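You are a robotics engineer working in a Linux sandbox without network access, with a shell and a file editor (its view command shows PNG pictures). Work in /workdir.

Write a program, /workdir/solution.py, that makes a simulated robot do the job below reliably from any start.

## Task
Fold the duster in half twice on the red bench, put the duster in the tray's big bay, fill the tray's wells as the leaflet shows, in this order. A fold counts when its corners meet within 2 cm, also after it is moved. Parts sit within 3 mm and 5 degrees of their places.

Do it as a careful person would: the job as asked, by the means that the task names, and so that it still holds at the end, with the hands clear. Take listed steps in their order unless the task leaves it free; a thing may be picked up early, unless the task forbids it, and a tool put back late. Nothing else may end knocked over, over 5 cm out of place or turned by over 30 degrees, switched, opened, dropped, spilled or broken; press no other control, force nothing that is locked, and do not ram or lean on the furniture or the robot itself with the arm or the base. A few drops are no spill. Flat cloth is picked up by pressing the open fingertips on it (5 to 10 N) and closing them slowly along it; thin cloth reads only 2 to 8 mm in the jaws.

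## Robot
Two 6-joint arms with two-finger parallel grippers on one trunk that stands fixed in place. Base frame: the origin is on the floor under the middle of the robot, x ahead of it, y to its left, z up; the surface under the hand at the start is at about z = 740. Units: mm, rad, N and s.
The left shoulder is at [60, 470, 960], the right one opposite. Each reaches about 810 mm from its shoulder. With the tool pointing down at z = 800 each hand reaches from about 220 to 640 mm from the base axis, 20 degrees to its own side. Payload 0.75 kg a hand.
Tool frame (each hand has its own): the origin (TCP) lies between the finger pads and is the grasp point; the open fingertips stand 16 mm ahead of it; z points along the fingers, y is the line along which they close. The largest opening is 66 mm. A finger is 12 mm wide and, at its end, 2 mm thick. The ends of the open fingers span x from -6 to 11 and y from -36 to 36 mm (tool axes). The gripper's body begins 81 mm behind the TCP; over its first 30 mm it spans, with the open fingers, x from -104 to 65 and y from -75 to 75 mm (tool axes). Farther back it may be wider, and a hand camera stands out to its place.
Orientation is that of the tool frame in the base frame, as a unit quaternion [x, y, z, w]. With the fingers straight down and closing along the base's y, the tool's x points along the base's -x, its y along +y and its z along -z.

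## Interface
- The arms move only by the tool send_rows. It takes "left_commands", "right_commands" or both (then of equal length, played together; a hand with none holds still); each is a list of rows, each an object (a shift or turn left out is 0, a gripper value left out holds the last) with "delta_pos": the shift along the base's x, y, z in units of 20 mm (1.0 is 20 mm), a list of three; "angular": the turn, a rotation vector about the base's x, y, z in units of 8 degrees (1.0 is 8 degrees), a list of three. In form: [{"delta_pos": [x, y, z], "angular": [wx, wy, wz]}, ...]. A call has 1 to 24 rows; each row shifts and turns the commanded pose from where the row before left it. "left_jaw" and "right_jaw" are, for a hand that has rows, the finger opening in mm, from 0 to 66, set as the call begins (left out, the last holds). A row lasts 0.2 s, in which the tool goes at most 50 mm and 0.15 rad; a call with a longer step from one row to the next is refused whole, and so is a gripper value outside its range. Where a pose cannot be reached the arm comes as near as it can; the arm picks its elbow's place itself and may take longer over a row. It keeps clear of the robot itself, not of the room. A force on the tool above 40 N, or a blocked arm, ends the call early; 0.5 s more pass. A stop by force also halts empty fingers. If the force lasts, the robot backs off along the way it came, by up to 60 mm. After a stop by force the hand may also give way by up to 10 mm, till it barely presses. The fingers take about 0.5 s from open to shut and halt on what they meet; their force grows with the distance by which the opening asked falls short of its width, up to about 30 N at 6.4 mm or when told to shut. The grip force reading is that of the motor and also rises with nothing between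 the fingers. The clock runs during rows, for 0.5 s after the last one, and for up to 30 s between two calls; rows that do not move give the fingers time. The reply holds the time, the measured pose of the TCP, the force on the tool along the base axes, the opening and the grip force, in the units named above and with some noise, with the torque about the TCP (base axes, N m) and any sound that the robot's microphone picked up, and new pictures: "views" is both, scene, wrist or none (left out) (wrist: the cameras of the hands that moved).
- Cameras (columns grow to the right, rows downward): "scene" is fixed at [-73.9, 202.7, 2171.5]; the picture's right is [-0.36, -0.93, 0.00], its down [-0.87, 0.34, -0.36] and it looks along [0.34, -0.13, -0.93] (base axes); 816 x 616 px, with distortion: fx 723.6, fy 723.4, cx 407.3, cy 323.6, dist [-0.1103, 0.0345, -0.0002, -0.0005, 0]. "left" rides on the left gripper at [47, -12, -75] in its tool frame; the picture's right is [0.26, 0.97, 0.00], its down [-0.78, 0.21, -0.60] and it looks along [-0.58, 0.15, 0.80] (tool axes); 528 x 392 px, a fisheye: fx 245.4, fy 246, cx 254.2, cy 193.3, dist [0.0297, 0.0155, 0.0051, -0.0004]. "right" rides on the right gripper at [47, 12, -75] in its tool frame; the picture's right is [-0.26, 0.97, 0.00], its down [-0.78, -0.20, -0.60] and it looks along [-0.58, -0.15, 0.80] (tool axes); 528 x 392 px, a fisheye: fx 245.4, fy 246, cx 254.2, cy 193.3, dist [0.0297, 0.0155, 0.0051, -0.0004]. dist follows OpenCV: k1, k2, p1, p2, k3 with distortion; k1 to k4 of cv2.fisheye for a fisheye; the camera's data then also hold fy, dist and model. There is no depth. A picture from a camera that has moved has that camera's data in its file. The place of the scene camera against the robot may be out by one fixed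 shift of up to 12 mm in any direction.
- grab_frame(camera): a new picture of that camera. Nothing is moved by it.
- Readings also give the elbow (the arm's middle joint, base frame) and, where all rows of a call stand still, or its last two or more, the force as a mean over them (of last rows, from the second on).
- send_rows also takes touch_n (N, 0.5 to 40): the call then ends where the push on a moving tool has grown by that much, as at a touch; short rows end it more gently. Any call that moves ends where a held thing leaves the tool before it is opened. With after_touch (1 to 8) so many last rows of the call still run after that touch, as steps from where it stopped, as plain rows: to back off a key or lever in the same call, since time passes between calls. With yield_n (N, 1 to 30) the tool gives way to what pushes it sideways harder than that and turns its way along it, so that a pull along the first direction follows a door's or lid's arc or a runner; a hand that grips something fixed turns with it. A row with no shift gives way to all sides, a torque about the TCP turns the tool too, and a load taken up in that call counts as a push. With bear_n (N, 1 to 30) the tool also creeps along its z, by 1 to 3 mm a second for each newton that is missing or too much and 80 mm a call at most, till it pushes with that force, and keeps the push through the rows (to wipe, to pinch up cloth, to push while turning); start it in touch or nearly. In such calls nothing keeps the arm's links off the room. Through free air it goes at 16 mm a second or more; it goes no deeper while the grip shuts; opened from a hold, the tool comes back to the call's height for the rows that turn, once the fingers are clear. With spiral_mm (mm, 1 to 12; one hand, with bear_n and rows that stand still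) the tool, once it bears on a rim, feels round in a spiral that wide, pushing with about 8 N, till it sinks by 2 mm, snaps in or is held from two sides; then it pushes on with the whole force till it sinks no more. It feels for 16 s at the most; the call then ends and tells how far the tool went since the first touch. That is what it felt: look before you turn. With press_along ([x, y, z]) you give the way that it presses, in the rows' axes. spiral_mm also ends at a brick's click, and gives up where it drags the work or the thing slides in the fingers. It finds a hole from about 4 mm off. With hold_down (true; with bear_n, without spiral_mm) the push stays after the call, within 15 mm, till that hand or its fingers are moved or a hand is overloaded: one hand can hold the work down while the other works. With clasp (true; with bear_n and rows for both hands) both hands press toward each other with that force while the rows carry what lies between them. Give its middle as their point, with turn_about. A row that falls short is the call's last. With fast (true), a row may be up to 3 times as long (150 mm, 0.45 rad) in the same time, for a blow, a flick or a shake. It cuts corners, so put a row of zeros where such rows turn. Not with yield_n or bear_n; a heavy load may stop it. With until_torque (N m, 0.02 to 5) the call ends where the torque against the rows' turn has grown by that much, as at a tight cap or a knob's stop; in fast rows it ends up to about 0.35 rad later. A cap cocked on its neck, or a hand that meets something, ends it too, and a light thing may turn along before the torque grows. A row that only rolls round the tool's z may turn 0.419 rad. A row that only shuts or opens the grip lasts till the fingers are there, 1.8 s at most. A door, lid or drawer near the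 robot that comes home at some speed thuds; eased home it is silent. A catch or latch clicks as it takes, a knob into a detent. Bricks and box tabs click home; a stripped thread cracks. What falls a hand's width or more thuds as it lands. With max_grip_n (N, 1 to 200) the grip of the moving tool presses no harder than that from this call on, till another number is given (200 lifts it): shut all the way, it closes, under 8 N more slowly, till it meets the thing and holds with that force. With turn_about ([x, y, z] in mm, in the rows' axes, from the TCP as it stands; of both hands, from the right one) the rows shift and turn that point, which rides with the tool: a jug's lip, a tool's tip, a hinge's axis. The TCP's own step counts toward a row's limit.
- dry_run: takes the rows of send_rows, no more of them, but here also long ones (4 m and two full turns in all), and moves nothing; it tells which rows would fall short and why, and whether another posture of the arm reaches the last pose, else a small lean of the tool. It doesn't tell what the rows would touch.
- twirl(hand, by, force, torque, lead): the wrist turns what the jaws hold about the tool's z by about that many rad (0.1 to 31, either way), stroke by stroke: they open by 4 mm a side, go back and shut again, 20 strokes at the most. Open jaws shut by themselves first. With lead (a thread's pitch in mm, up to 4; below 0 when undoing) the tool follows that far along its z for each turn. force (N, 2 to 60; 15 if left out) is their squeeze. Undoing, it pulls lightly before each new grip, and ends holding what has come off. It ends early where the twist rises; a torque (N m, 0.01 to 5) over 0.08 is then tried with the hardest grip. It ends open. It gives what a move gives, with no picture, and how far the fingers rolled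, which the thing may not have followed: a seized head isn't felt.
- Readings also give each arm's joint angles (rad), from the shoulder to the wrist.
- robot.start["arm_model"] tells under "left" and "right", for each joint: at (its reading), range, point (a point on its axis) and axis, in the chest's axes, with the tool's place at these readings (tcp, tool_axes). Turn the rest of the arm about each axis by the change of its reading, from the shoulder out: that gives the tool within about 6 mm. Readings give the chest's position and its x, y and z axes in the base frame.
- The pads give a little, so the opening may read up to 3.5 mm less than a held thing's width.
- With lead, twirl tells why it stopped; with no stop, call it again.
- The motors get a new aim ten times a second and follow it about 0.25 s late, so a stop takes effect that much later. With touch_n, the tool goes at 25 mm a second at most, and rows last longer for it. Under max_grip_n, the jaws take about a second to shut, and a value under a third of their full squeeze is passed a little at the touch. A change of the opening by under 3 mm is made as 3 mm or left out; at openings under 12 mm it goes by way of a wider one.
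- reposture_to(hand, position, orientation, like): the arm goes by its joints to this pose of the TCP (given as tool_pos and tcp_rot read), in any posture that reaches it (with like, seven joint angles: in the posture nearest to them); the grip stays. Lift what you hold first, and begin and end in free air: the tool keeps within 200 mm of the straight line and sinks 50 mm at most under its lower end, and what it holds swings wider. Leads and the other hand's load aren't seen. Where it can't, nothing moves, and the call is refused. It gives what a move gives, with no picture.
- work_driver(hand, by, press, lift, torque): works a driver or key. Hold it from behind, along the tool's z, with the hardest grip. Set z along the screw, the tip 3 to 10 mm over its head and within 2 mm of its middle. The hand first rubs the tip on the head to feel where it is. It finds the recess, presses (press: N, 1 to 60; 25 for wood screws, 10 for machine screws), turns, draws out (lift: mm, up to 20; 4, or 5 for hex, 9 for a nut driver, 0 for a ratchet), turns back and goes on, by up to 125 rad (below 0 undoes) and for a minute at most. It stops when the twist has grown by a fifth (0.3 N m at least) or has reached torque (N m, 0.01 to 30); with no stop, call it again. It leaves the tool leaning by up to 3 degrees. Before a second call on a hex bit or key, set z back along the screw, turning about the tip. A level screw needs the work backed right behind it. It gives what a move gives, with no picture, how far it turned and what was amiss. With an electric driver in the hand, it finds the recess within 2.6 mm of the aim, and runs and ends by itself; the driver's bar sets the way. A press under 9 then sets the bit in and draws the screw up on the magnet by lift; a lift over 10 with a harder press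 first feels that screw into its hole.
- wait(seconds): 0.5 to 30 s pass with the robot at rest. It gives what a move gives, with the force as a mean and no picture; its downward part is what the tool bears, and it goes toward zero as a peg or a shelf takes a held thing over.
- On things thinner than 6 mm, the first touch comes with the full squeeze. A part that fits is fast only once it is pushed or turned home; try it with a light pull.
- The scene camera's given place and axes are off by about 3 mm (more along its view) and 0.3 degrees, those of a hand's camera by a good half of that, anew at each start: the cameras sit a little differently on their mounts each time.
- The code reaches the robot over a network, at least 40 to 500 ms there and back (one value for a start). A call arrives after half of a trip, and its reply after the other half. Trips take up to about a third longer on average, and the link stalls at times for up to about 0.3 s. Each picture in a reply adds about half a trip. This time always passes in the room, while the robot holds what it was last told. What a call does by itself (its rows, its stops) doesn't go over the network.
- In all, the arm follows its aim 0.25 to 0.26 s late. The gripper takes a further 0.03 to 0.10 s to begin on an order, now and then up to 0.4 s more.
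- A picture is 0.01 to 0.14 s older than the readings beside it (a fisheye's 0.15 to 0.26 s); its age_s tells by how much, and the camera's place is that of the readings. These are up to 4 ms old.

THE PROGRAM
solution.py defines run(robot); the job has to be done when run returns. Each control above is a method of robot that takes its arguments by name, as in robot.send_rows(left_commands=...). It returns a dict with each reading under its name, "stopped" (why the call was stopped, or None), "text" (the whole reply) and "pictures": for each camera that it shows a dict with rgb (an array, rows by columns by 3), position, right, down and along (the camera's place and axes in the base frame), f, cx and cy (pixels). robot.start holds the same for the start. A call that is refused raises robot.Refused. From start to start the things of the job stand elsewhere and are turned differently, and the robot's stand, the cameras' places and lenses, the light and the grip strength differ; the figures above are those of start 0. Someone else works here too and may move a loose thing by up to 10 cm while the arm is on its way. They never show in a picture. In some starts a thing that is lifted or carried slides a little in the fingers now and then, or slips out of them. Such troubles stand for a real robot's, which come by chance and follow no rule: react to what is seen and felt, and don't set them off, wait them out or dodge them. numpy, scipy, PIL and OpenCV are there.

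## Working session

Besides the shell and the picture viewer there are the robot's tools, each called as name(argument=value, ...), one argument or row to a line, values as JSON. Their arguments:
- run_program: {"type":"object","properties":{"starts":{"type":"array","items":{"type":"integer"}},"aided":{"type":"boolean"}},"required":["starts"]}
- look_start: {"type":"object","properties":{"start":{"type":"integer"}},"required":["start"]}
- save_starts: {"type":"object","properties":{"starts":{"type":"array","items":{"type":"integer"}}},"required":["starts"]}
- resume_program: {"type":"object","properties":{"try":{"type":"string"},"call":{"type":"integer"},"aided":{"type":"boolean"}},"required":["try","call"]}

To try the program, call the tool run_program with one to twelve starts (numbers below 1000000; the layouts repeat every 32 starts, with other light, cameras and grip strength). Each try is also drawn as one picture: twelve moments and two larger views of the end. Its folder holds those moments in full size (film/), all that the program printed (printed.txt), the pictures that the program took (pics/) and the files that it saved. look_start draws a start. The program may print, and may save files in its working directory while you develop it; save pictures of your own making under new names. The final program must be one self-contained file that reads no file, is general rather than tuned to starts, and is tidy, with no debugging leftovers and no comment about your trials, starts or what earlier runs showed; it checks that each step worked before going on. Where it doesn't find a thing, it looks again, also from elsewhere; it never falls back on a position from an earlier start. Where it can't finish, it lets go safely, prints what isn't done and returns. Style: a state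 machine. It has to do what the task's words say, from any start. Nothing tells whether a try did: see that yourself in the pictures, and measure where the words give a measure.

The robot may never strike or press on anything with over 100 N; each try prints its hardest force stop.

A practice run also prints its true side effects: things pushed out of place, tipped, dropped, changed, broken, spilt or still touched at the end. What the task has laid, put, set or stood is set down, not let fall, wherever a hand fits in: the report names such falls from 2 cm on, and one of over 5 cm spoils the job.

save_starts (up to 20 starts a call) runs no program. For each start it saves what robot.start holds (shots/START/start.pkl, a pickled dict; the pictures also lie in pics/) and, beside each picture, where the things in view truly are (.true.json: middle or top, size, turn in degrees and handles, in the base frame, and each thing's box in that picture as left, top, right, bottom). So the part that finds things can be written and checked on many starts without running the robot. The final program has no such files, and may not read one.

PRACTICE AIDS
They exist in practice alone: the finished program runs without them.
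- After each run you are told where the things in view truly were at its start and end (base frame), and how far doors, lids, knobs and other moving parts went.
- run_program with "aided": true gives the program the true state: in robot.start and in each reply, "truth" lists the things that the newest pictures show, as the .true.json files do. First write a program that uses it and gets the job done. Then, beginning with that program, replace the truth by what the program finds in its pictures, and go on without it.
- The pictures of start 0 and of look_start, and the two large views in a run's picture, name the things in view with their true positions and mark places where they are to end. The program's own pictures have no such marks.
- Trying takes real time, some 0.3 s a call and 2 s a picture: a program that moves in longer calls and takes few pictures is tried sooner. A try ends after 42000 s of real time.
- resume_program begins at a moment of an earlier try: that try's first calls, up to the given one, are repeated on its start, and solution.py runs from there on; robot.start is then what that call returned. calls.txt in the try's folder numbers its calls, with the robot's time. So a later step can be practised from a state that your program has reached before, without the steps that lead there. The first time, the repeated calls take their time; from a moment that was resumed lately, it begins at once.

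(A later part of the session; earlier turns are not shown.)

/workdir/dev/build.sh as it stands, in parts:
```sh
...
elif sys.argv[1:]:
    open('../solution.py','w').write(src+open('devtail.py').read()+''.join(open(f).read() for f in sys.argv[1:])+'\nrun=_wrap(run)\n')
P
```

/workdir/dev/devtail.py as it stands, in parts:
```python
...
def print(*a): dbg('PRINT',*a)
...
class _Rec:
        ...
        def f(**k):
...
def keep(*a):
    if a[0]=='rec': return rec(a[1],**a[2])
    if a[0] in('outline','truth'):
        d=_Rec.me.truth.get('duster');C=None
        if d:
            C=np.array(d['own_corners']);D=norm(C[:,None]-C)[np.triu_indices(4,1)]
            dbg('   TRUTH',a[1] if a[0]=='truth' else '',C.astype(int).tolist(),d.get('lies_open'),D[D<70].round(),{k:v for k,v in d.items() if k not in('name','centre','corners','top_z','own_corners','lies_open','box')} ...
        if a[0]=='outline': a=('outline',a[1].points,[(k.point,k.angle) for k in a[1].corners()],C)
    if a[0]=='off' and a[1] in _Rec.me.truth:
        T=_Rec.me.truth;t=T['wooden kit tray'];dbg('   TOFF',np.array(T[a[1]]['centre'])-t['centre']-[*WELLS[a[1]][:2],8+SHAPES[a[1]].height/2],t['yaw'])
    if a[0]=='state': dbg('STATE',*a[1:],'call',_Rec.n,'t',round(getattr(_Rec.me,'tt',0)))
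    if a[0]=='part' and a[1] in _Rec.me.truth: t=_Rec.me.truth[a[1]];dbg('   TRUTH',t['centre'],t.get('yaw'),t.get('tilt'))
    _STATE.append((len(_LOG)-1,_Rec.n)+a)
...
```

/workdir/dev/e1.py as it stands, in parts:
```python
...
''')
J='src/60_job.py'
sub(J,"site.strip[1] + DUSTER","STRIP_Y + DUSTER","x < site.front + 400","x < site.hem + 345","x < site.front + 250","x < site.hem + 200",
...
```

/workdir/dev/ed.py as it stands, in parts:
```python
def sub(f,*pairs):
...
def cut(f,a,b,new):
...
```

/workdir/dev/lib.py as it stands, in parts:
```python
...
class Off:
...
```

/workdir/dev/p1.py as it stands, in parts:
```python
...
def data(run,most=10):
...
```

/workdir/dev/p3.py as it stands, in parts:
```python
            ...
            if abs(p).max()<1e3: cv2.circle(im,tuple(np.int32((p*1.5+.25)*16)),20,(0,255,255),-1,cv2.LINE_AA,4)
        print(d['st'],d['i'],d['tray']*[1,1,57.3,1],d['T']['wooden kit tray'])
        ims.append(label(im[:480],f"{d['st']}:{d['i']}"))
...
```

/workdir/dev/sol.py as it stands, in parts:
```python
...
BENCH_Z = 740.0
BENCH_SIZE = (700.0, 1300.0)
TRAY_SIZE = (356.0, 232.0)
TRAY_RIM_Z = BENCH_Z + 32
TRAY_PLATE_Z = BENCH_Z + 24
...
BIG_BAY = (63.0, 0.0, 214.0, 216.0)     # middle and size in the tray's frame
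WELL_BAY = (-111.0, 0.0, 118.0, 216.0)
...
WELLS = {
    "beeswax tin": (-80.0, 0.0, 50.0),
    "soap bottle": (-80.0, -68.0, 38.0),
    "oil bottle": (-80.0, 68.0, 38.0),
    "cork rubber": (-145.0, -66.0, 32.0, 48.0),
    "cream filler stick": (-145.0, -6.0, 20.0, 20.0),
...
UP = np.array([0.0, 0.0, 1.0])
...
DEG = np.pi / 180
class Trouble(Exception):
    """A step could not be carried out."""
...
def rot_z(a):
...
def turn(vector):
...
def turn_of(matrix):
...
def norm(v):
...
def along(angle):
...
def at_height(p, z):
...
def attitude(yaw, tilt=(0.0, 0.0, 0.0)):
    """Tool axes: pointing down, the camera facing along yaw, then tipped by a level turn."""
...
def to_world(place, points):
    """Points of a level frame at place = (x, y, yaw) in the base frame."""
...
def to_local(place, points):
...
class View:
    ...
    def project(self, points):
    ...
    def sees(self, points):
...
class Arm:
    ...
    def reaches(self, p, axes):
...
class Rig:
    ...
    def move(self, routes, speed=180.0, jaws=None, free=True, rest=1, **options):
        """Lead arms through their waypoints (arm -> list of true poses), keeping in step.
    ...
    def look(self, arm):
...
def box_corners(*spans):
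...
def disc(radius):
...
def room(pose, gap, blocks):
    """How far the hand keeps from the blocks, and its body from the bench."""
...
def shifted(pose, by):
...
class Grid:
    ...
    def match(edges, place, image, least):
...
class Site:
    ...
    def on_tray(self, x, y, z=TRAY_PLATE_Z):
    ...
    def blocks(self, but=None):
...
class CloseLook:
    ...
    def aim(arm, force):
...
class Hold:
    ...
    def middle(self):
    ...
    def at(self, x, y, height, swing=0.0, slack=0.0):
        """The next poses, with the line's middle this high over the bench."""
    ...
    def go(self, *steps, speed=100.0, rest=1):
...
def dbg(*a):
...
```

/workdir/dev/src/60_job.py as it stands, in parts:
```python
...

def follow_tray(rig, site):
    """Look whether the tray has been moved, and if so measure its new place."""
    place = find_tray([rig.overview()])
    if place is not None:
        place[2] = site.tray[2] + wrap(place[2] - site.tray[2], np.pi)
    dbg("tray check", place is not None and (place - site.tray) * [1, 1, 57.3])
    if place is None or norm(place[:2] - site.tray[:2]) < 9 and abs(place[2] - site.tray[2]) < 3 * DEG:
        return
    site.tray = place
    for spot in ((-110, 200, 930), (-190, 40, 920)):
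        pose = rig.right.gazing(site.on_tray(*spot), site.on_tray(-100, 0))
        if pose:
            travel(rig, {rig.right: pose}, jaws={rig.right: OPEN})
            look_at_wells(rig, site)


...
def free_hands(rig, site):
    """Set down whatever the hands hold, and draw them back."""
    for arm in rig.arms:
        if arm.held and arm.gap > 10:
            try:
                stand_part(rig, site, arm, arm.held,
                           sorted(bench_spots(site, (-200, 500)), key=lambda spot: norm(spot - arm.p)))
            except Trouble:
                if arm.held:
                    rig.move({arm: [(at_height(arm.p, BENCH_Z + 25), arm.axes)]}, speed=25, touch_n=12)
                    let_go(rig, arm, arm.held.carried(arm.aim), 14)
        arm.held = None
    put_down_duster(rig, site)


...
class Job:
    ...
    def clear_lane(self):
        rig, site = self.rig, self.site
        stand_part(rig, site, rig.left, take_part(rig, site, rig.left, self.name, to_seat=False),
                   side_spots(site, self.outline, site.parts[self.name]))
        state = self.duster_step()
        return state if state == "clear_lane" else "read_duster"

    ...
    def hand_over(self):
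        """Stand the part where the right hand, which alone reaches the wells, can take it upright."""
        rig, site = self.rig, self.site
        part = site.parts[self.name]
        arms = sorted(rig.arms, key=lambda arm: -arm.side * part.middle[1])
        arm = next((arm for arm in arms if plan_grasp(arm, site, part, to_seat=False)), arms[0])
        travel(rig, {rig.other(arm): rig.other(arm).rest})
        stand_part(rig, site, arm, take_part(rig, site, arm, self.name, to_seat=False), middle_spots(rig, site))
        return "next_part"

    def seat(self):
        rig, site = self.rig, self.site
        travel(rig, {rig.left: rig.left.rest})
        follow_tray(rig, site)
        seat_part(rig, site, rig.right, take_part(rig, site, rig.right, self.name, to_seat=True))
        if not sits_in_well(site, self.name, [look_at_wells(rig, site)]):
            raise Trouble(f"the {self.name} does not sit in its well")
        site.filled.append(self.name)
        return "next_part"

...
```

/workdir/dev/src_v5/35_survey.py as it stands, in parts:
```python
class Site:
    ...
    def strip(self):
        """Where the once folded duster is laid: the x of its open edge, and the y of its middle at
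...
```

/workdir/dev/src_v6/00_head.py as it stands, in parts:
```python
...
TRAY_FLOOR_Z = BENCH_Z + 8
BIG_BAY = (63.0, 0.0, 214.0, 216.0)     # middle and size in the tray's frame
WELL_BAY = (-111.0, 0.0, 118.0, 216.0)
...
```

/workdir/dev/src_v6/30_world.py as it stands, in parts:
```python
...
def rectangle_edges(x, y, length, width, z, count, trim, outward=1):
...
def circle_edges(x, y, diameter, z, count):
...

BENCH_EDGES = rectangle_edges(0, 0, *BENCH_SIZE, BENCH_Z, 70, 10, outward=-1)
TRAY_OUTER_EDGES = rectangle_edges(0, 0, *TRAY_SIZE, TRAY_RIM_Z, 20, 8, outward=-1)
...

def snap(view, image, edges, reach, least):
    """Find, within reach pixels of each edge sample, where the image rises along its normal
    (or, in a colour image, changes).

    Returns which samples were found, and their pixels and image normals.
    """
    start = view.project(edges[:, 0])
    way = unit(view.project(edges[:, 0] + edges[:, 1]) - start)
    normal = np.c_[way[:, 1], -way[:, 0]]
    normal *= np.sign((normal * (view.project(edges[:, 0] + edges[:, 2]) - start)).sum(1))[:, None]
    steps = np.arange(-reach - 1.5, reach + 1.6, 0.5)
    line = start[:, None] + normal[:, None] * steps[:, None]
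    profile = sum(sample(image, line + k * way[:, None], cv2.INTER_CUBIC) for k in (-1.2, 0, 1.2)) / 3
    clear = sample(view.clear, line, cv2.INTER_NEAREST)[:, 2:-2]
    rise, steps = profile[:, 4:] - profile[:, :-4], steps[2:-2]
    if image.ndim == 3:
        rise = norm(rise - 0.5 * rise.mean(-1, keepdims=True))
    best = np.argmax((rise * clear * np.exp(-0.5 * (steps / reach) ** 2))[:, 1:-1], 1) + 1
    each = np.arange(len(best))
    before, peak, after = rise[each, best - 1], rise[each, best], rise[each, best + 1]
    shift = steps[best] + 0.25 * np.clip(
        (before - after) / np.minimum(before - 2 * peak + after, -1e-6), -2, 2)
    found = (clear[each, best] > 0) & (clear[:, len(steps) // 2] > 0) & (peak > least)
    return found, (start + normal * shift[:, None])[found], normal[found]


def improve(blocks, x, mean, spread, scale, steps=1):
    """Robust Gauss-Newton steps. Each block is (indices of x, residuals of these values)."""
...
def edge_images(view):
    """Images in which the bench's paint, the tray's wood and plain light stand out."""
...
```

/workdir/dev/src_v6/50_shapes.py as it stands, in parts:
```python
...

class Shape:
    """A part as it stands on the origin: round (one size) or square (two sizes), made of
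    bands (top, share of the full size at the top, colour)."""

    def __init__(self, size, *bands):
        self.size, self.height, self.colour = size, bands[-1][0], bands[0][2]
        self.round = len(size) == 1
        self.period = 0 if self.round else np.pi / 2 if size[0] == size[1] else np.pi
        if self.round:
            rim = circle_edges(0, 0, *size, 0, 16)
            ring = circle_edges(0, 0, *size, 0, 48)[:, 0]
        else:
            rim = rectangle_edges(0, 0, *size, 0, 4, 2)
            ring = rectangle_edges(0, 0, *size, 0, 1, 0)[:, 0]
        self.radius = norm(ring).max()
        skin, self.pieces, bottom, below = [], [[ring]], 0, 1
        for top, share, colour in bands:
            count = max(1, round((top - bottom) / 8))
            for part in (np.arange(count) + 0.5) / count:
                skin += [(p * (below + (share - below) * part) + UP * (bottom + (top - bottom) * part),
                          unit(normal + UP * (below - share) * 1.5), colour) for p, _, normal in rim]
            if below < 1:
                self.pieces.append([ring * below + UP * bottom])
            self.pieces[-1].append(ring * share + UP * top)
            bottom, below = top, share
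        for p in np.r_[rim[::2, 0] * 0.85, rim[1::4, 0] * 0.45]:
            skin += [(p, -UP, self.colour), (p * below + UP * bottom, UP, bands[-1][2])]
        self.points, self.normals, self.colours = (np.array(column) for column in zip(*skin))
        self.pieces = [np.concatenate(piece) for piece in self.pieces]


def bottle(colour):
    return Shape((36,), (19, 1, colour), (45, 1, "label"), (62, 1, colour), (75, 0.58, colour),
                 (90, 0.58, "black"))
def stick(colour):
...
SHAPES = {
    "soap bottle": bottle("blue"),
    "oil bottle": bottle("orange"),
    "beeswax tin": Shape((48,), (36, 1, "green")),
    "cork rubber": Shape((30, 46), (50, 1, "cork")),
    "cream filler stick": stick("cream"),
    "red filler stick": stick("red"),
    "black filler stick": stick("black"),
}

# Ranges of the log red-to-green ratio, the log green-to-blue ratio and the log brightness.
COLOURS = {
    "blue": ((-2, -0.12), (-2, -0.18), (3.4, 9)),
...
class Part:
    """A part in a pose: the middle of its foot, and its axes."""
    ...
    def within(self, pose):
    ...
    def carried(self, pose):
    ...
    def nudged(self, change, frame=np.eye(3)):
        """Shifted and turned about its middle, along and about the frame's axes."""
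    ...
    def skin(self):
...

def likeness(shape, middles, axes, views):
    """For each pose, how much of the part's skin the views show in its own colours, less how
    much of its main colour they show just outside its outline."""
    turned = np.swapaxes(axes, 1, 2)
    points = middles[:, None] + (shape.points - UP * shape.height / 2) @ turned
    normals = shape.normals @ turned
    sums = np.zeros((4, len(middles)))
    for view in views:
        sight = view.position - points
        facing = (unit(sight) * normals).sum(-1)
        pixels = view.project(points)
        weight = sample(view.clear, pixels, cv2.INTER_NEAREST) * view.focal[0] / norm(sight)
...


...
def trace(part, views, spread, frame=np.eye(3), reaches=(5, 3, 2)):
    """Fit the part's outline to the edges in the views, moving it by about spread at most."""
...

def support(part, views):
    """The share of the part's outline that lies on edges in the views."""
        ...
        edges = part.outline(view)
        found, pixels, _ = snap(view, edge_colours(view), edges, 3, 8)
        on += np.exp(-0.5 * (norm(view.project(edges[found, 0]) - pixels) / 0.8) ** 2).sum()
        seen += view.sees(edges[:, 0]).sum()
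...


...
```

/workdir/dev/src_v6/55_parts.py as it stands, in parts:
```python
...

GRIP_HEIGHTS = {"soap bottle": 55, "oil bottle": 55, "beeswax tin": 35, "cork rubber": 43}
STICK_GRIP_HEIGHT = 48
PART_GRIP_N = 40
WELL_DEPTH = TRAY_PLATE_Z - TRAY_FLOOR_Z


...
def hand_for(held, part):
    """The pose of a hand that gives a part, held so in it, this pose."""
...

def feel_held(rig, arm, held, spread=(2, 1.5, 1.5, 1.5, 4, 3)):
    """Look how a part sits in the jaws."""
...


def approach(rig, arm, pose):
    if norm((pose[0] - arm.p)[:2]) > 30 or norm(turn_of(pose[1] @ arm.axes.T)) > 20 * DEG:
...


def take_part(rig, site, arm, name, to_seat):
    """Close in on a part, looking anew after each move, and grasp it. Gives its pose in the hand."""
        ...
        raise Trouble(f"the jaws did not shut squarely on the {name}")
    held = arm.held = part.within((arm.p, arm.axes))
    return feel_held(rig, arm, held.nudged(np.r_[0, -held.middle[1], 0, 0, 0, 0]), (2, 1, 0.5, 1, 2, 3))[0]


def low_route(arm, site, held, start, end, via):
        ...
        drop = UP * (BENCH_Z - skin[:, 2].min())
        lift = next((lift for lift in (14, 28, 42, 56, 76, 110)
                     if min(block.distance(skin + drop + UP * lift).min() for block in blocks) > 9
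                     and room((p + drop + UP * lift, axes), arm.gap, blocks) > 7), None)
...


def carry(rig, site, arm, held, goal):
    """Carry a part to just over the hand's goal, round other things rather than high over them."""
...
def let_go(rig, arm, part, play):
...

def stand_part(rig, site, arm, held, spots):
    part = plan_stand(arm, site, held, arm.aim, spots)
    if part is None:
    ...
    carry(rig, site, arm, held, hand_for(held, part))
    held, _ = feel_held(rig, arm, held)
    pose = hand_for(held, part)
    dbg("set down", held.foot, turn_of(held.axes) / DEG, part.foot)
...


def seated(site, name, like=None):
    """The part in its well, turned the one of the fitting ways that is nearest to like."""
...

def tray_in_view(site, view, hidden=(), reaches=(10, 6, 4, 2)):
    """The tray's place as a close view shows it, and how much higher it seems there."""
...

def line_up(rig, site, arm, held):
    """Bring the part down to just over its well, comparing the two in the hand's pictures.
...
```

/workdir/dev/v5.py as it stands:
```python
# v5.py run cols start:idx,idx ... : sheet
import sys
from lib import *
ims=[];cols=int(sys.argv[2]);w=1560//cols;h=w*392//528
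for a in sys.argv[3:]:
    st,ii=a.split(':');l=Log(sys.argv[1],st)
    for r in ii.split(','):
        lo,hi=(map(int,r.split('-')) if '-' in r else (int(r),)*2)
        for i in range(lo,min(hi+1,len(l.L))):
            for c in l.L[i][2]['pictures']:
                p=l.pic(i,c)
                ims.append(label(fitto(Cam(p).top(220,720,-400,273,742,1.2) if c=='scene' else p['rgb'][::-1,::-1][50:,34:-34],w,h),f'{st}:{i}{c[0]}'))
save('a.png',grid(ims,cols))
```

View /workdir/tmp/a.png

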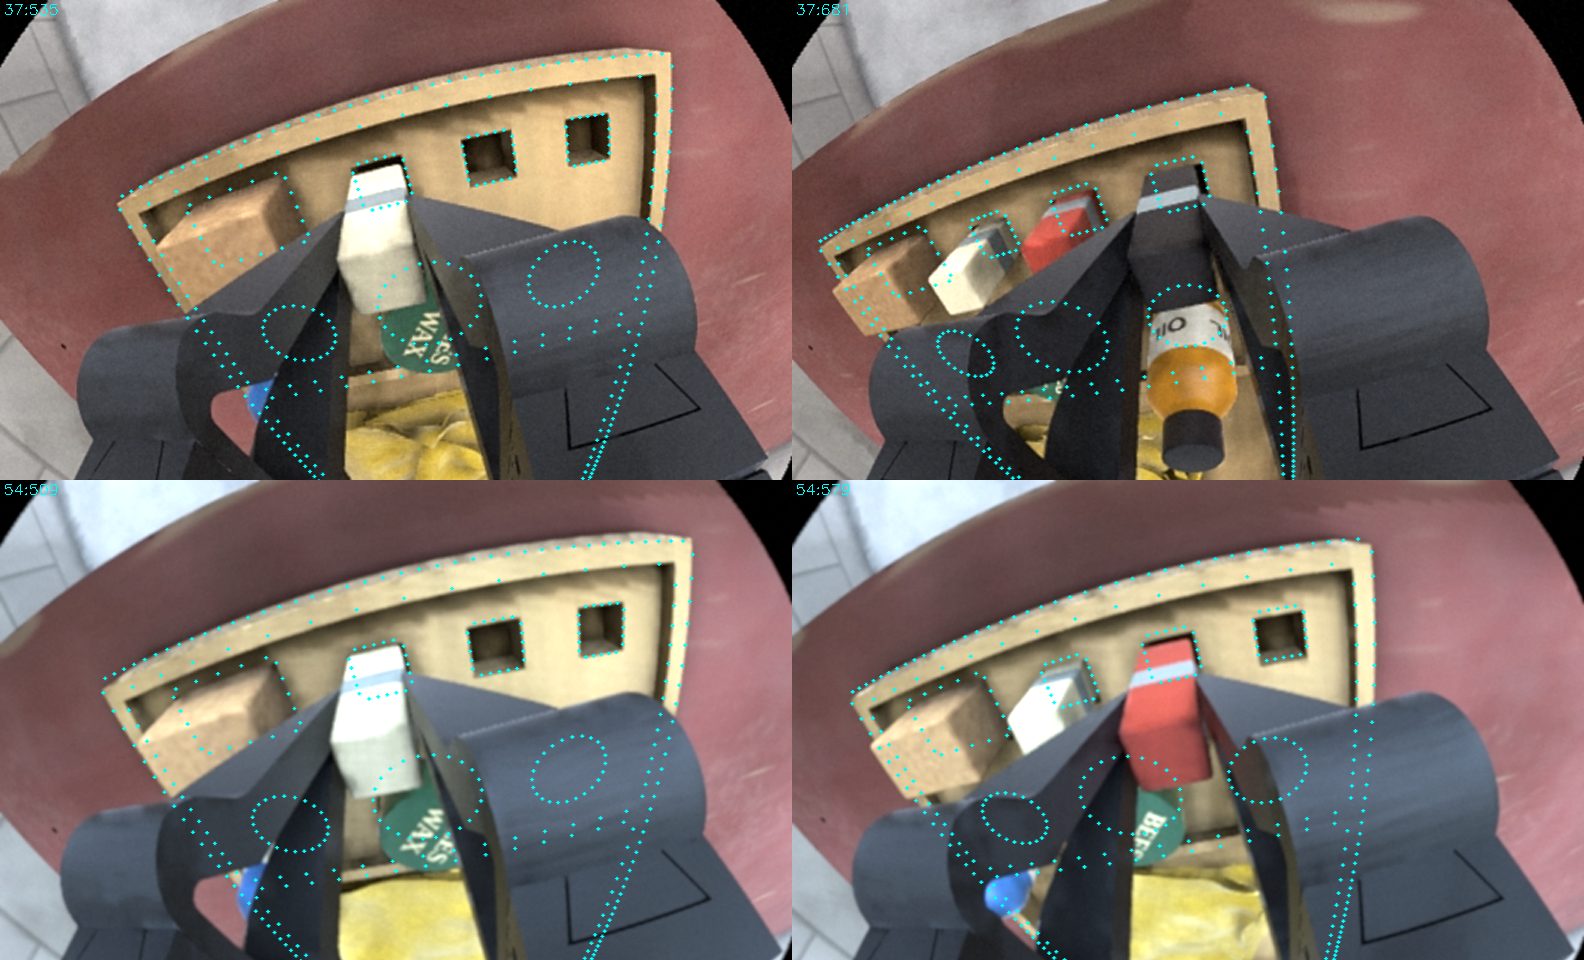

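```bash
cd /workdir/dev && cp -r src src_v7 && cat > e2.py <<'E'
from ed import *
sub('src/50_shapes.py','''        self.pieces = [np.concatenate(piece) for piece in self.pieces]
''','''        self.pieces = [np.concatenate(piece) for piece in self.pieces]
        if not self.round:
            inward = np.sign(UP * bottom / 2 - self.pieces[0])
            self.pieces = [np.concatenate([self.pieces[0] + inward * cut for cut in BEVEL * (1 - np.eye(3))])]
''','class Shape:','BEVEL = 1.1     # of the square parts\' edges\n\n\nclass Shape:')
cut('src/55_parts.py','def tray_in_view','def line_up','''def tray_in_view(site, view, hidden, reaches=(10, 6, 4, 2)):
    """The tray's place as a close view shows it, and how much higher it seems there.

    An outer wall that faces the camera is left out, since its top and its foot look alike.
    """
    view = without(view, hidden)
    behind = ((to_local(site.tray, view.position) - TRAY_OUTER_EDGES[:, 0]) * TRAY_OUTER_EDGES[:, 2]).sum(1)
    model = np.r_[TRAY_INNER_EDGES, well_edges(14), TRAY_OUTER_EDGES[behind > 0]]
    light = np.sqrt(edge_images(view)[2]) * 12
    mean = np.r_[site.tray, 0]
    place, misses, edges = mean, None, None
    for reach in reaches:
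        edges = model @ rot_z(place[2]).T
        edges[:, 0] += place[[0, 1, 3]]
        found, pixels, normals = snap(view, light, edges, reach, 6)

        def misses(values, own=model[found, 0], pixels=pixels, normals=normals):
            return ((view.project(to_world(values, own) + UP * values[3]) - pixels) * normals).sum(1)
        place = improve([(np.r_[:4], misses)], place, mean, np.array([4, 4, 0.03, 1]),
                        max(0.6, reach / 4), steps=3)
    dbg("   tray", place * [1, 1, 57.3, 1], view.sees(edges[:, 0]).sum(), (abs(misses(place)) < 1).sum())
    if (abs(misses(place)) < 1).sum() < 8 + 0.4 * view.sees(edges[:, 0]).sum():
        raise Trouble("the tray is not where it was")
    return place[:3], place[3]


''')
sub('src/50_shapes.py','def likeness(','''def without(view, parts):
    """The view with what these parts cover left out."""
    view = copy.copy(view)
    view.clear = view.clear.copy()
    for part in parts:
        if view.sees(part.skin()).any():
            outline = view.project(part.outline(view)[:, 0]).astype(np.int32)
            cv2.fillConvexPoly(view.clear, cv2.convexHull(outline), 0)
    view.clear = cv2.erode(view.clear, disc(3))
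    return view


def likeness(''')
cut('src/30_world.py','BENCH_EDGES =','def snap','''def well_edges(count):
    return np.concatenate([circle_edges(*well, TRAY_PLATE_Z, 5 * count) if len(well) == 3
                           else rectangle_edges(*well, TRAY_PLATE_Z, count, 3) for well in WELLS.values()])


BENCH_EDGES = rectangle_edges(0, 0, *BENCH_SIZE, BENCH_Z, 70, 10, outward=-1)
TRAY_OUTER_EDGES = rectangle_edges(0, 0, *TRAY_SIZE, TRAY_RIM_Z, 20, 8, outward=-1)
TRAY_INNER_EDGES = np.concatenate([well_edges(5)] + [rectangle_edges(*bay, TRAY_RIM_Z, 14, 8)
                                                     for bay in (BIG_BAY, WELL_BAY)])


''')
E
python3 e2.py; ./build.sh; cat > p4.py <<'E'
from p1 import *
last=[0]
sol.dbg=lambda *a: last.__setitem__(0,a)
line='';G={}
for d in data('050',6):
    v=d['view'];s=d['site'];T=d['T'];t=T['wooden kit tray'];name=d['name'];tt=np.r_[t['centre'][:2],(t['yaw']+90)*DEG]
    s.tray=tt+[2,-2,0.005];p=trace(d['held'].carried(v.tool),[v],(2,1,1.5,1,4,2),v.tool[1],(9,6,4,2))
    others=[seated(s,n) for n in list(WELLS)[:list(WELLS).index(name)]]
    try: tray,rise=tray_in_view(s,v,others+[p])
    except Trouble: print('T',d['st'],d['i'],name,last[0][2:]);continue
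    m=to_local(tray,p.middle)-UP*rise-to_local(tt,np.array(T[name]['centre']))
    G.setdefault((name,d['st'],id(d['grasp']),str(d['held'].foot)),[]).append(np.r_[m,to_world(tray,(*WELLS[name][:2],rise)),p.within(v.tool).foot,last[0][3]/last[0][2]*10,last[0][3]])
for k,r in sorted(G.items(),key=lambda x:x[0][:2]):
    r=np.array(r);f=lambda a:' '.join('%4.1f'%x for x in a)
    if len(r)>2 and 'bottle' not in k[0]:print(k[0][:5],k[1],f(r[:,:3].mean(0)),'| sd',f(r[:,3:9].std(0)),'|',f(r[:,9:].min(0)))
E
python3 p4.py
```

```text
beesw 36  0.2  0.5  0.1 | sd  0.2  0.1  0.1  0.3  0.1  0.2 |  9.2 271.0
beesw 37 -0.3  0.2  0.5 | sd  0.2  0.1  0.1  0.2  0.1  0.1 |  9.3 257.0
beesw 39 -0.6  0.2  0.6 | sd  0.1  0.1  0.2  0.1  0.1  0.1 |  9.2 272.0
beesw 40  0.3  0.2  0.4 | sd  0.1  0.1  0.1  0.0  0.0  0.1 |  9.3 278.0
beesw 42 -0.4  0.2  0.8 | sd  0.1  0.3  0.1  0.7  0.1  0.3 |  9.2 251.0
beesw 50  0.2  0.0  0.2 | sd  0.1  0.1  0.2  0.1  0.1  0.2 |  9.4 285.0
beesw 53 -0.1  0.2  1.0 | sd  0.2  0.1  0.1  0.2  0.0  0.1 |  9.3 250.0
beesw 54 -0.6  0.1  0.7 | sd  0.1  0.1  0.1  0.1  0.1  0.1 |  9.4 280.0
black 37  0.4  0.8  0.2 | sd  0.1  0.1  0.1  0.8  0.4  0.4 |  8.5 21.0
black 54 -0.0  0.7  0.2 | sd  0.0  0.1  0.0  0.6  0.3  0.3 |  9.5 20.0
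cork  36  0.1 -0.9 -0.5 | sd  0.1  0.0  0.1  0.0  0.0  0.0 |  9.4 239.0
cork  37  0.3 -0.2 -0.6 | sd  0.1  0.1  0.2  0.0  0.0  0.1 |  9.1 246.0
cork  39 -0.3 -0.3 -0.2 | sd  0.1  0.2  0.1  0.0  0.0  0.1 |  9.2 229.0
cork  40  0.3  0.1 -0.3 | sd  0.1  0.1  0.1  0.0  0.0  0.0 |  9.3 244.0
cork  42  8.5  1.0  5.8 | sd  0.1  0.2  0.1  1.3  0.3  1.3 |  8.1 223.0
cork  50  0.1  0.3 -0.7 | sd  0.1  0.2  0.1  0.2  0.3  0.2 |  9.3 208.0
cork  50  0.4  0.2 -0.5 | sd  0.1  0.1  0.1  0.1  0.1  0.1 |  9.4 234.0
cork  53  0.5  0.0 -0.7 | sd  0.1  0.1  0.2  0.0  0.1  0.0 |  9.5 256.0
cork  54 -0.0 -0.4 -0.6 | sd  0.1  0.2  0.1  0.0  0.0  0.0 |  9.4 251.0
cream 36 -0.6 -0.7  1.0 | sd  0.1  0.2  0.2  0.7  0.2  0.3 |  8.9 180.0
cream 37 -0.0 -0.2  0.2 | sd  0.2  0.2  0.1  0.1  0.1  0.2 |  9.9 173.0
cream 39 -0.9 -0.1  1.7 | sd  0.1  0.1  0.1  0.3  0.2  0.2 | 10.0 178.0
cream 40 -0.0 -0.0 -0.0 | sd  0.2  0.1  0.1  0.4  0.1  0.3 |  9.9 158.0
cream 42 -0.6  0.4  0.3 | sd  0.1  0.1  0.2  0.1  0.1  0.2 | 10.0 178.0
cream 53  0.2 -0.3 -0.0 | sd  0.1  0.0  0.1  0.1  0.1  0.3 |  9.8 182.0
cream 54 -0.5 -0.4  1.0 | sd  0.1  0.2  0.1  0.2  0.1  0.1 | 10.0 167.0
red f 36  0.0 -1.1 -0.2 | sd  0.1  0.1  0.2  0.2  0.0  0.1 |  7.1 79.0
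red f 37  0.3  0.5  0.9 | sd  0.1  0.2  0.3  0.2  0.1  0.2 |  9.8 93.0
red f 42  0.2  0.1  0.3 | sd  0.2  0.3  0.2  0.2  0.2  0.4 |  9.7 85.0
red f 54 -0.2  0.1  0.3 | sd  0.1  0.1  0.2  0.3  0.2  0.4 |  9.0 84.0
```

```bash
cd /workdir/dev && cat > p5.py <<'E'
# true in-hand moves between grasp and the next looks
from p1 import *
for d in sorted(glob.glob(f'/workdir/runs/{sys.argv[1]}_start*')):
    st=d.split('start')[1];o=None;out=[];n=0
    for l in open(d+'/log.txt'):
        m=re.match(r'\[(\d+)\] grasp (.*) (left|right) ',l)
        if '>>' in l and ('left the' in l or 'thud' in l): out.append(l.strip()[:90])
        if not m: continue
        o=o or Off(sys.argv[1],st);i=int(m[1]);a=getattr(o.rig,m[3]);H=[];n+=1
        for j in range(i+1,min(i+9,len(o.l.L))):
            T={t['name']:t for t in o.l.L[j][2].get('truth') or []};o.at(j)
            if j>i+1 and abs(a.gap-g0)>5: break
            g0=a.gap
            if m[2] in T: H.append((j,(np.array(T[m[2]]['centre'])-a.p)@a.axes,T[m[2]]['tilt']))
        if len(H)>1 and (norm(H[1][1]-H[0][1])>3.5 or H[1][2]>5): out.append(f"{m[2][:5]} {m[3][0]} {H[1][0]} {(H[1][1]-H[0][1]).round()} t{H[1][2]}")
    print(st,n,*out,sep=' | ')
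E
python3 p5.py 050; python3 p5.py 053
```

```text
36 | 19 | cream l 91 [-1.  6.  1.] t0 | beesw l 128 [2. 0. 8.] t0 | oil b r 456 [-1.  1.  4.] t1 | red f l 660 [-4.  3.  0.] t1
37 | 16 | soap  l 378 [-3. -5.  1.] t1 | oil b l 420 [-2. -5. -1.] t1 | cork  l 466 [ -2. -10.   1.] t1 | cork  r 486 [3. 7. 0.] t1 | cream r 532 [ 2. -4.  0.] t2 | red f l 617 [ 1. -5. -0.] t0 | red f r 637 [ 2. -4.  0.] t2 | black r 680 [ 1. -4.  0.] t2
38 | 6 | cork  l 58 [-1. -4.  1.] t0 | cream l 74 [-3. -3.  1.] t1 | red f l 110 [-2. -3.  1.] t3
39 | 16 | cork  r 698 [ -3.   0. 106.] t55
40 | 16
41 | 5
42 | 17 | cork  r 444 [12. -0.  4.] t46 | [590]    >> stopped in row 4 (right hand): the held thing left the tool; the commanded pos | cream r 840 [-38. 170. 197.] t0
50 | 13 | red f l 69 [-5. -3.  1.] t1 | oil b l 421 [3. 2. 0.] t1 | cork  r 600 [ 0.  6. -1.] t1
53 | 16 | cream l 94 [ 1.  4. -0.] t1 | soap  l 112 [ 2. -4. -2.] t1 | beesw l 441 [-4. -1. -0.] t1 | beesw r 461 [-4. -0. -0.] t3 | soap  l 489 [-1. -5.  1.] t1 | oil b l 536 [-3. -5.  2.] t1 | cream l 633 [-4. -2. -0.] t1 | red f l 690 [-3.  4. -0.] t0
54 | 14
0 | 2 | beesw l 60 [-1.  8. -0.] t1 | [228]    >> stopped in row 3 (left hand): the held thing left the tool; the commanded pose
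1 | 1 | [186]    >> stopped in row 3 (left hand): the held thing left the tool; the commanded pose | [194]    >> stopped in row 3 (left hand): the held thing left the tool; the commanded pose | [215]    >> stopped in row 2 (left hand): the held thing left the tool; the commanded pose | [220]    >> stopped in row 3 (left hand): the held thing left the tool; the commanded pose
10 | 3 | [290]    >> stopped in row 3 (left hand): the held thing left the tool; the commanded pose
12 | 5 | [312]    >> stopped in row 3 (left hand): the held thing left the tool; the commanded pose
15 | 2
2 | 3 | [300]    >> stopped in row 3 (left hand): the held thing left the tool; the commanded pose | [313]    >> stopped in row 3 (left hand): the held thing left the tool; the commanded pose
22 | 0 | [192]    >> stopped in row 3 (left hand): the held thing left the tool; the commanded pose
24 | 4 | cork  l 60 [ 3. 12. -0.] t0 | cream l 99 [ 0. -3.  5.] t1 | [277]    >> stopped in row 3 (left hand): the held thing left the tool; the commanded pose | [302]    >> stopped in row 3 (left hand): the held thing left the tool; the commanded pose | [309]    >> stopped in row 3 (left hand): the held thing left the tool; the commanded pose
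3 | 6 | [352]    >> stopped in row 3 (left hand): the held thing left the tool; the commanded pose | [372]    >> stopped in row 3 (left hand): the held thing left the tool; the commanded pose
4 | 5 | cream l 76 [-1.  4.  1.] t0 | [338]    >> stopped in row 3 (left hand): the held thing left the tool; the commanded pose
8 | 5 | [285]    >> stopped in row 2 (right hand): the held thing left the tool; the commanded pos
9 | 3 | [265]    >> stopped in row 3 (left hand): the held thing left the tool; the commanded pose | [281]    >> stopped in row 3 (left hand): the held thing left the tool; the commanded pose
```

```bash
cd /workdir/dev && awk -F'[][]' '($2>=436 && $2<=444)||($2>=584&&$2<=592)' ../runs/050_start42/log.txt | cut -c1-170; python3 v5.py 050 4 42:439-446,587-590 
```

```text
[436] find cork rubber 0.79 0.78 [374.7 -18.5 740. ] 0 -145
[438] find cork rubber 0.67 0.66 [374.4 -18.6 740. ] 0 -145
[442] grasp cork rubber right 44.80 46.00 [ 0.1 -0.2 -1.4] -54.99 0.00
[443] carry 9 [14, 14, 14, 14, 14, 14, 14, 42, 42, 42, 42, 42, 42, 42, 42, 42, 42, 42, 42]
[585] find cream filler stick 0.53 0.53 [ 312.1 -309.5  764. ] 0 166
[588] grasp cream filler stick right 17.50 18.00 [-0.2 -0.2 -0.7] -13.97 0.00
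[589] carry 13 [42, 42, 42]
[590]    >> stopped in row 4 (right hand): the held thing left the tool; the commanded pose is now the measured one
[590] PRINT seat: the cream filler stick slipped out of the right hand
```

View /workdir/tmp/a.png

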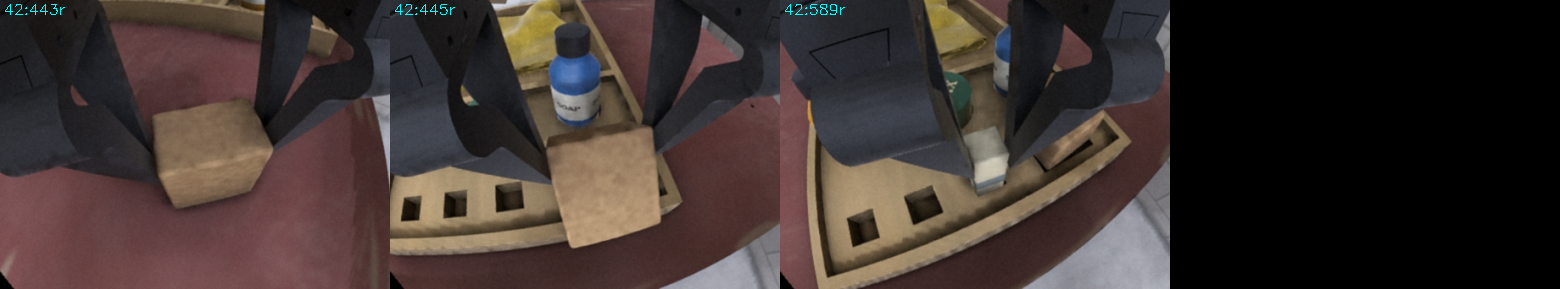

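```bash
cd /workdir/dev && cat > e2.py <<'E'
from ed import *
sub('src/50_shapes.py','self.size, self.height, self.colour = size, bands[-1][0], bands[0][2]','self.size, self.bands, self.height, self.colour = size, bands, bands[-1][0], bands[0][2]',
'''    "black filler stick": stick("black"),
}
''','''    "black filler stick": stick("black"),
}
SHAPES.update({"seated " + name: Shape(shape.size, *((top - WELL_DEPTH, *rest) for top, *rest in shape.bands))
               for name, shape in SHAPES.items()})
''')
sub('src/00_head.py','BIG_BAY =','WELL_DEPTH = TRAY_PLATE_Z - TRAY_FLOOR_Z\nBIG_BAY =')
sub('src/55_parts.py','WELL_DEPTH = TRAY_PLATE_Z - TRAY_FLOOR_Z\n','''IN_JAWS = (2, 1, 1.5, 1, 4, 2)      # how freely a held part shifts and turns, in tool axes
SLIPS = box_corners(range(-16, 17, 4), [0], range(-4, 21, 4))
PROBES = np.array([(0, 0), (0, 0), (1, 0), (-1, 0), (0, 1), (0, -1), (0, 0), (2, 0), (-2, 0)])
''','"cork rubber": 43','"cork rubber": 39','(14, 28, 42, 56, 76, 110)','(14, 30, 48, 62, 80, 112)','for block in blocks) > 9','for block in blocks) > 13',
'''    held = arm.held = part.within((arm.p, arm.axes))
    return feel_held(rig, arm, held.nudged(np.r_[0, -held.middle[1], 0, 0, 0, 0]), (2, 1, 0.5, 1, 2, 3))[0]
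''','''    held = part.within((arm.p, arm.axes))
    arm.held = held.nudged(np.r_[0, -held.middle[1], 0, 0, 0, 0])
    arm.held, _ = feel_held(rig, arm, (2, 1, 0.3, 0.5, 0.5, 3))
''','def stand_part(rig, site, arm, held, spots):\n','def stand_part(rig, site, arm, spots):\n    held = arm.held\n','held, _ = feel_held(rig, arm, held)\n    pose','held, _ = feel_held(rig, arm)\n    pose',
'np.r_[TRAY_INNER_EDGES, well_edges(14), TRAY_OUTER_EDGES[behind > 0]]','''np.r_[TRAY_INNER_EDGES, TRAY_OUTER_EDGES[behind > 0], well_edges(12),
                  rectangle_edges(*WELL_BAY, TRAY_RIM_Z, 20, 5)]''')
cut('src/55_parts.py','def feel_held','def approach','''def held_in_view(held, view, spread=IN_JAWS):
    """How a part sits in the jaws now, and how well the view bears that out."""
    def fit(guess):
        part = trace(guess, [view], spread, view.tool[1], (9, 6, 4, 2))
        return support(part, [view]), part

    was = held.carried(view.tool)
    fits = [fit(was)]
    if fits[0][0] < 0.75:
        guesses = [was.nudged(np.r_[slip, 0, swing, 0], view.tool[1]) for slip in SLIPS for swing in range(-54, 55, 6)]
        scores = likeness(held.shape, np.array([guess.middle for guess in guesses]),
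                          np.array([guess.axes for guess in guesses]), [view])
        guesses = sorted((guesses[i] for i in np.argsort(-scores)[:150]), key=lambda guess: -support(guess, [view], 3))
        fits += [(score - 0.08, part) for score, part in map(fit, guesses[:10])]
    score, part = max(fits, key=lambda each: each[0])
    return part.within(view.tool), score


def feel_held(rig, arm, spread=IN_JAWS):
    """Look how the held part sits in the jaws. Gives that and the view."""
    view = rig.look(arm)
    if arm.gap < min(arm.held.shape.size) - 7:
        raise Trouble(f"the {arm.held.name} is not in the {arm.name} hand")
    held, score = held_in_view(arm.held, view, spread)
    dbg("   held", score, held.middle - arm.held.middle, turn_of(held.axes @ arm.held.axes.T) / DEG)
    if norm(held.foot - arm.held.foot) > 3:
        arm.held = held
    return held, view


''')
sub('src/50_shapes.py','def support(part, views):','def support(part, views, within=0.8):','edges, 3, 8)\n        on','edges, within + 2.2, 8)\n        on','- pixels) / 0.8)','- pixels) / within)')
cut('src/55_parts.py','def line_up',None,'''def line_up(rig, arm, held, goal):
    """Bring the held part down to just over a pose. Gives how far its foot is from there.

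    Each step goes on downward from the last aim, since the joints' friction spoils a step that
    turns back.
    """
    pose = shifted(hand_for(held, goal), UP * 17)
    for height in (12, 8.5, 5.5, 3.5, 2, None):
        rig.move({arm: [pose]}, speed=50, rest=2, free=False)
        part = held.carried((arm.p, arm.axes))
        off, askew = part.foot - goal.foot, turn_of(part.axes @ goal.axes.T)
        dbg("   off", off, askew / DEG)
        if height is None or norm(off[:2]) < 0.5 and off[2] < 4.5:
            return off
        pose = shifted(arm.aim, UP * min(height, off[2] - 0.5) - off)
        if height > 10:
            pose = pose[0] + np.cross(askew, part.foot - arm.p), turn(-askew) @ pose[1]


def lower_in(rig, arm, off):
    """Lower a part that is this far from its well's mouth; False if it does not go home."""
    mouth = arm.p - off
    for shift, depth in ((-off * [0.5, 0.5, 1] - UP * 4.5, 2), (-UP * 5, 6), (-UP * (WELL_DEPTH - 9), 12)):
        rig.move({arm: [shifted(arm.aim, shift)]}, speed=25, free=False)
        dbg("   in", arm.p - mouth, arm.force)
        if mouth[2] - arm.p[2] < depth or depth < 12 and arm.force[2] > 11:
            return False
    return True


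def seat_part(rig, site, arm):
    """Carry the held part to where both it and its well show, lower it in and let it go."""
    name = arm.held.name
    others = [part for part in site.parts.values() if part.name != name]
    goal = seated(site, name, like=arm.held.carried((arm.p, attitude(site.tray[2]))))
    carry(rig, site, arm, arm.held, shifted(hand_for(arm.held, goal), along(site.tray[2]) * 15))
    lookout = arm.aim
    for probe in PROBES:
        held, view = feel_held(rig, arm)
        site.tray, rise = tray_in_view(site, view, others + [held.carried(view.tool)])
        keep("off", name, held.carried(view.tool).middle - seated(site, name).middle - UP * rise)
        goal = seated(site, name, like=held.carried(view.tool))
        if not arm.reaches(*hand_for(held, goal)) or room(hand_for(held, goal), arm.gap, site.blocks(but=name)[1:]) < 0:
            raise Trouble(f"the {name} has swung too far in the jaws")
        mouth = goal.nudged(np.r_[1.1 * probe, rise + WELL_DEPTH, 0, 0, 0])
        if lower_in(rig, arm, line_up(rig, arm, held, mouth)):
            site.parts[name] = seated(site, name)
            return let_go(rig, arm, site.parts[name], 11)
        dbg("   blocked", rig.look(arm) and "")
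        keep("off", name, held.carried((arm.p, arm.axes)).middle - goal.middle - UP * rise)
        rig.move({arm: [(at_height(arm.p, lookout[0][2]), arm.aim[1]), lookout]}, speed=50, rest=2)
    raise Trouble(f"the {name} does not go into its well")


def sits_in_well(site, name, views):
    """Whether the views show the part upright and home in its well."""
    home = Part("seated " + name, site.on_tray(*WELLS[name][:2]), rot_z(site.tray[2]))
    views = [without(view, [part for part in site.parts.values() if part.name != name and norm(
        (part.foot - view.position)[:2]) < norm((home.foot - view.position)[:2])]) for view in views]
    part = trace(home, views, (1.5, 1.5, 1, 1, 1, 2))
    score = likeness(part.shape, part.middle[None], part.axes[None], views)[0]
    dbg("sits", name, score, support(part, views), part.middle - home.middle, part.lean / DEG)
    keep("part", name)
    return score + support(part, views) > 0.9 and norm(part.middle - home.middle) < 5
''')
sub('src/60_job.py','''stand_part(rig, site, arm, arm.held,
                           sorted''','''stand_part(rig, site, arm, sorted''',
'''        stand_part(rig, site, rig.left, take_part(rig, site, rig.left, self.name, to_seat=False),
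                   side_spots''','''        take_part(rig, site, rig.left, self.name, to_seat=False)
        stand_part(rig, site, rig.left, side_spots''',
'''        stand_part(rig, site, arm, take_part(rig, site, arm, self.name, to_seat=False), ''','''        take_part(rig, site, arm, self.name, to_seat=False)
        stand_part(rig, site, arm, ''',
'''        follow_tray(rig, site)
        seat_part(rig, site, rig.right, take_part(rig, site, rig.right, self.name, to_seat=True))
''','''        take_part(rig, site, rig.right, self.name, to_seat=True)
        seat_part(rig, site, rig.right)
''')
sub('devtail.py',"-[*WELLS[a[1]][:2],8+SHAPES[a[1]].height/2],t['yaw'])","-rot_z((t['yaw']+90)*DEG)@[*WELLS[a[1]][:2],-8+SHAPES[a[1]].height/2],a[2],t['yaw'],T[a[1]]['tilt'])")
E
python3 e2.py; ./build.sh; cat > p6.py <<'E'
from p1 import *
last=[0]
sol.dbg=lambda *a: last.__setitem__(0,a)
R={0:[],1:[]}
for d in sorted(glob.glob(f'/workdir/runs/{sys.argv[1]}_start*')):
    st=d.split('start')[1];o=None;I=[]
    for l in open(d+'/log.txt'):
        m=re.match(r'\[(\d+)\]    tray \[',l)
        if m: I.append(int(m[1]))
        if 'STATE' in l: cw='check_wells' in l
        m=re.match(r'\[(\d+)\] sits ([a-z ]*) ',l)
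        if not m: continue
        o=o or Off(sys.argv[1],st);i=int(m[1]);s=o.site;name=m[2];T={}
        for j in range(i-60,i+1): T.update({t['name']:t for t in o.l.L[j][2].get('truth') or []})
        t=T['wooden kit tray'];s.tray=np.r_[t['centre'][:2],(t['yaw']+90)*DEG]
        ok={n:n in T and norm(seated(s,n).middle-T[n]['centre'])<3.5 and T[n]['tilt']<6 for n in WELLS}
        s.parts={n:seated(s,n) for n in WELLS if ok[n] or n==name};V=[o.view(k) for k in I[-1-cw:]]
        try: s.tray,_=tray_in_view(s,V[-1],s.parts.values())
        except Trouble: print('T',st,i,last[0][2:])
        sits_in_well(s,name,V);a=last[0];R[ok[name]].append((round(a[2]+a[3],2),st,i,name[:5],round(a[2],2),round(a[3],2),round(norm(a[4]),1),round(a[5])))
for r in sorted(R[1])[:8]+[()]+sorted(R[0]): print(*r)
print(len(R[1]),np.sort([r[6] for r in R[1]])[-5:])
E
python3 p6.py 050; cat > p7.py <<'E'
from p1 import *
import time
for d in data('050',1):
    v=d['view'];T=d['T'];t=time.time();h,sc=held_in_view(d['held'],v);p=h.carried(v.tool)
    if sc<.8 or norm(h.foot-d['held'].foot)>3: print(d['st'],d['i'],d['name'][:5],round(sc,2),(h.middle-d['held'].middle).round(1),round(p.lean/DEG),T[d['name']]['tilt'],(p.middle-T[d['name']]['centre']).round(1),round(time.time()-t,1))
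E
python3 p7.py
```

```text
0.82 37 606 cream 0.48 0.34 1.4 1
1.15 37 500 cork  0.78 0.38 2.8 1
1.18 42 545 cream 0.31 0.88 1.0 1
1.22 40 656 cream 0.46 0.76 1.2 0
1.27 42 558 soap  0.65 0.63 1.1 1
1.28 40 570 cream 0.36 0.92 0.9 1
1.28 42 602 cream 0.57 0.7 0.8 0
1.29 42 469 soap  0.64 0.65 1.2 1

0.2 36 839 red f -0.06 0.26 3.4 0
0.25 39 634 cream 0.05 0.2 2.4 0
0.25 50 568 black 0.0 0.25 1.2 1
0.26 39 667 cream 0.06 0.19 2.3 1
0.28 39 705 cream 0.07 0.21 1.5 1
0.28 39 745 cream 0.05 0.23 1.0 1
0.29 39 626 cream 0.08 0.21 4.4 1
0.29 50 568 cream -0.01 0.31 1.3 1
0.29 50 757 black 0.0 0.29 1.6 0
0.3 42 469 cream -0.02 0.32 1.4 1
0.3 50 671 black 0.0 0.3 1.9 1
0.3 50 714 black 0.0 0.3 1.4 0
0.31 36 827 red f 0.15 0.16 1.3 1
0.31 40 579 black 0.0 0.31 1.5 0
0.31 40 614 black 0.0 0.31 1.6 0
0.31 42 602 red f 0.0 0.31 1.5 0
0.32 36 839 black 0.02 0.31 2.5 0
0.32 39 745 red f 0.0 0.32 1.3 1
0.32 40 740 black 0.0 0.32 1.4 0
0.32 42 849 red f -0.0 0.32 1.3 0
0.32 50 714 cream -0.01 0.33 1.4 0
0.32 50 757 cream -0.02 0.33 1.8 0
0.32 50 757 red f 0.0 0.32 1.7 0
0.33 39 634 black 0.0 0.33 1.0 0
0.33 39 667 black 0.0 0.33 1.0 0
0.33 40 579 red f 0.0 0.33 1.5 1
0.33 40 614 red f 0.0 0.33 1.6 1
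0.33 40 656 black 0.0 0.33 1.5 0
0.33 40 698 black 0.0 0.33 1.1 0
0.33 42 469 black 0.0 0.33 1.6 1
0.33 42 469 red f 0.0 0.33 1.5 1
0.34 37 874 black 0.01 0.33 2.0 1
0.34 39 705 black 0.0 0.34 0.8 1
0.34 40 698 red f 0.0 0.34 1.3 1
0.34 42 558 red f 0.0 0.34 1.5 1
0.34 54 882 black 0.0 0.33 0.9 1
0.35 39 667 red f 0.0 0.35 1.0 1
0.35 42 558 black 0.0 0.35 1.2 0
0.35 42 602 black 0.0 0.35 1.3 0
0.35 50 671 cream -0.0 0.35 1.6 0
0.35 50 714 red f 0.0 0.35 1.7 0
0.36 39 745 black 0.0 0.36 0.8 0
0.36 40 740 red f 0.0 0.36 1.3 1
0.36 50 568 red f 0.0 0.36 1.3 1
0.37 39 705 red f 0.0 0.37 1.4 1
0.37 40 656 red f 0.0 0.37 1.1 0
0.37 42 806 red f -0.0 0.37 1.3 1
0.37 50 671 red f 0.0 0.37 1.7 0
0.38 39 634 red f 0.0 0.38 1.1 1
0.41 42 806 black 0.0 0.41 1.5 1
0.42 42 849 black 0.0 0.42 1.6 0
0.55 50 757 cork  0.14 0.41 2.0 0
0.6 50 568 cork  0.17 0.43 1.9 0
0.62 50 714 cork  0.2 0.42 1.8 0
0.74 42 806 cork  0.44 0.31 4.8 0
0.74 50 671 cork  0.29 0.45 2.0 0
0.79 42 849 cork  0.45 0.34 4.7 1
0.81 42 602 cork  0.51 0.3 4.5 0
0.82 39 705 cork  0.47 0.34 4.9 1
0.85 39 667 cork  0.57 0.28 4.7 1
0.87 39 745 cork  0.55 0.32 4.8 1
0.9 39 482 cork  0.66 0.24 1.1 2
0.91 39 634 cork  0.6 0.31 5.0 1
1.02 42 469 cork  0.62 0.4 2.1 1
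1.05 42 558 cork  0.56 0.5 2.8 1
1.12 42 460 cork  0.53 0.59 3.0 0
123 [2.5 2.5 2.8 3.  3. ]
36 457 oil b 0.88 [-0.8 -0.3  3.8] 1 1 [-2.6 -3.5  0. ] 0.0
36 873 soap  0.81 [-8.  -0.6 16.3] 4 4 [-4.4 -3.8 -0.5] 0.6
37 355 beesw 0.77 [-0.1  0.2 -0.4] 1 3 [7.4 0.7 0.5] 0.0
37 441 oil b 0.78 [-1.3 -0.4  0.2] 1 1 [ 7.9 -0.3 -0.3] 0.0
39 318 beesw 0.8 [ 0.6  0.4 -0.6] 1 2 [0.  0.7 0.7] 0.0
39 364 soap  0.81 [-2.7 -0.   1.4] 1 1 [ 1.3  0.  -0.9] 0.0
42 302 beesw 0.78 [-0.1  0.6 -0.9] 1 2 [ 1.  2. -0.] 0.0
42 445 cork  0.78 [10.7  0.4  3.3] 46 46 [0.4 1.6 0.2] 0.4
50 343 beesw 0.75 [ 0.8  0.6 -1.3] 0 1 [-6.2 -2.9  1.2] 0.4
50 447 oil b 0.79 [-1.3  0.3  0.3] 1 0 [-5.  -4.3  0.1] 0.0
54 297 beesw 0.79 [ 0.6  0.4 -1. ] 1 2 [0.2 1.7 0.5] 0.0
54 395 oil b 0.79 [-0.6  0.1  0.3] 1 1 [1.1 0.7 0.1] 0.0
```

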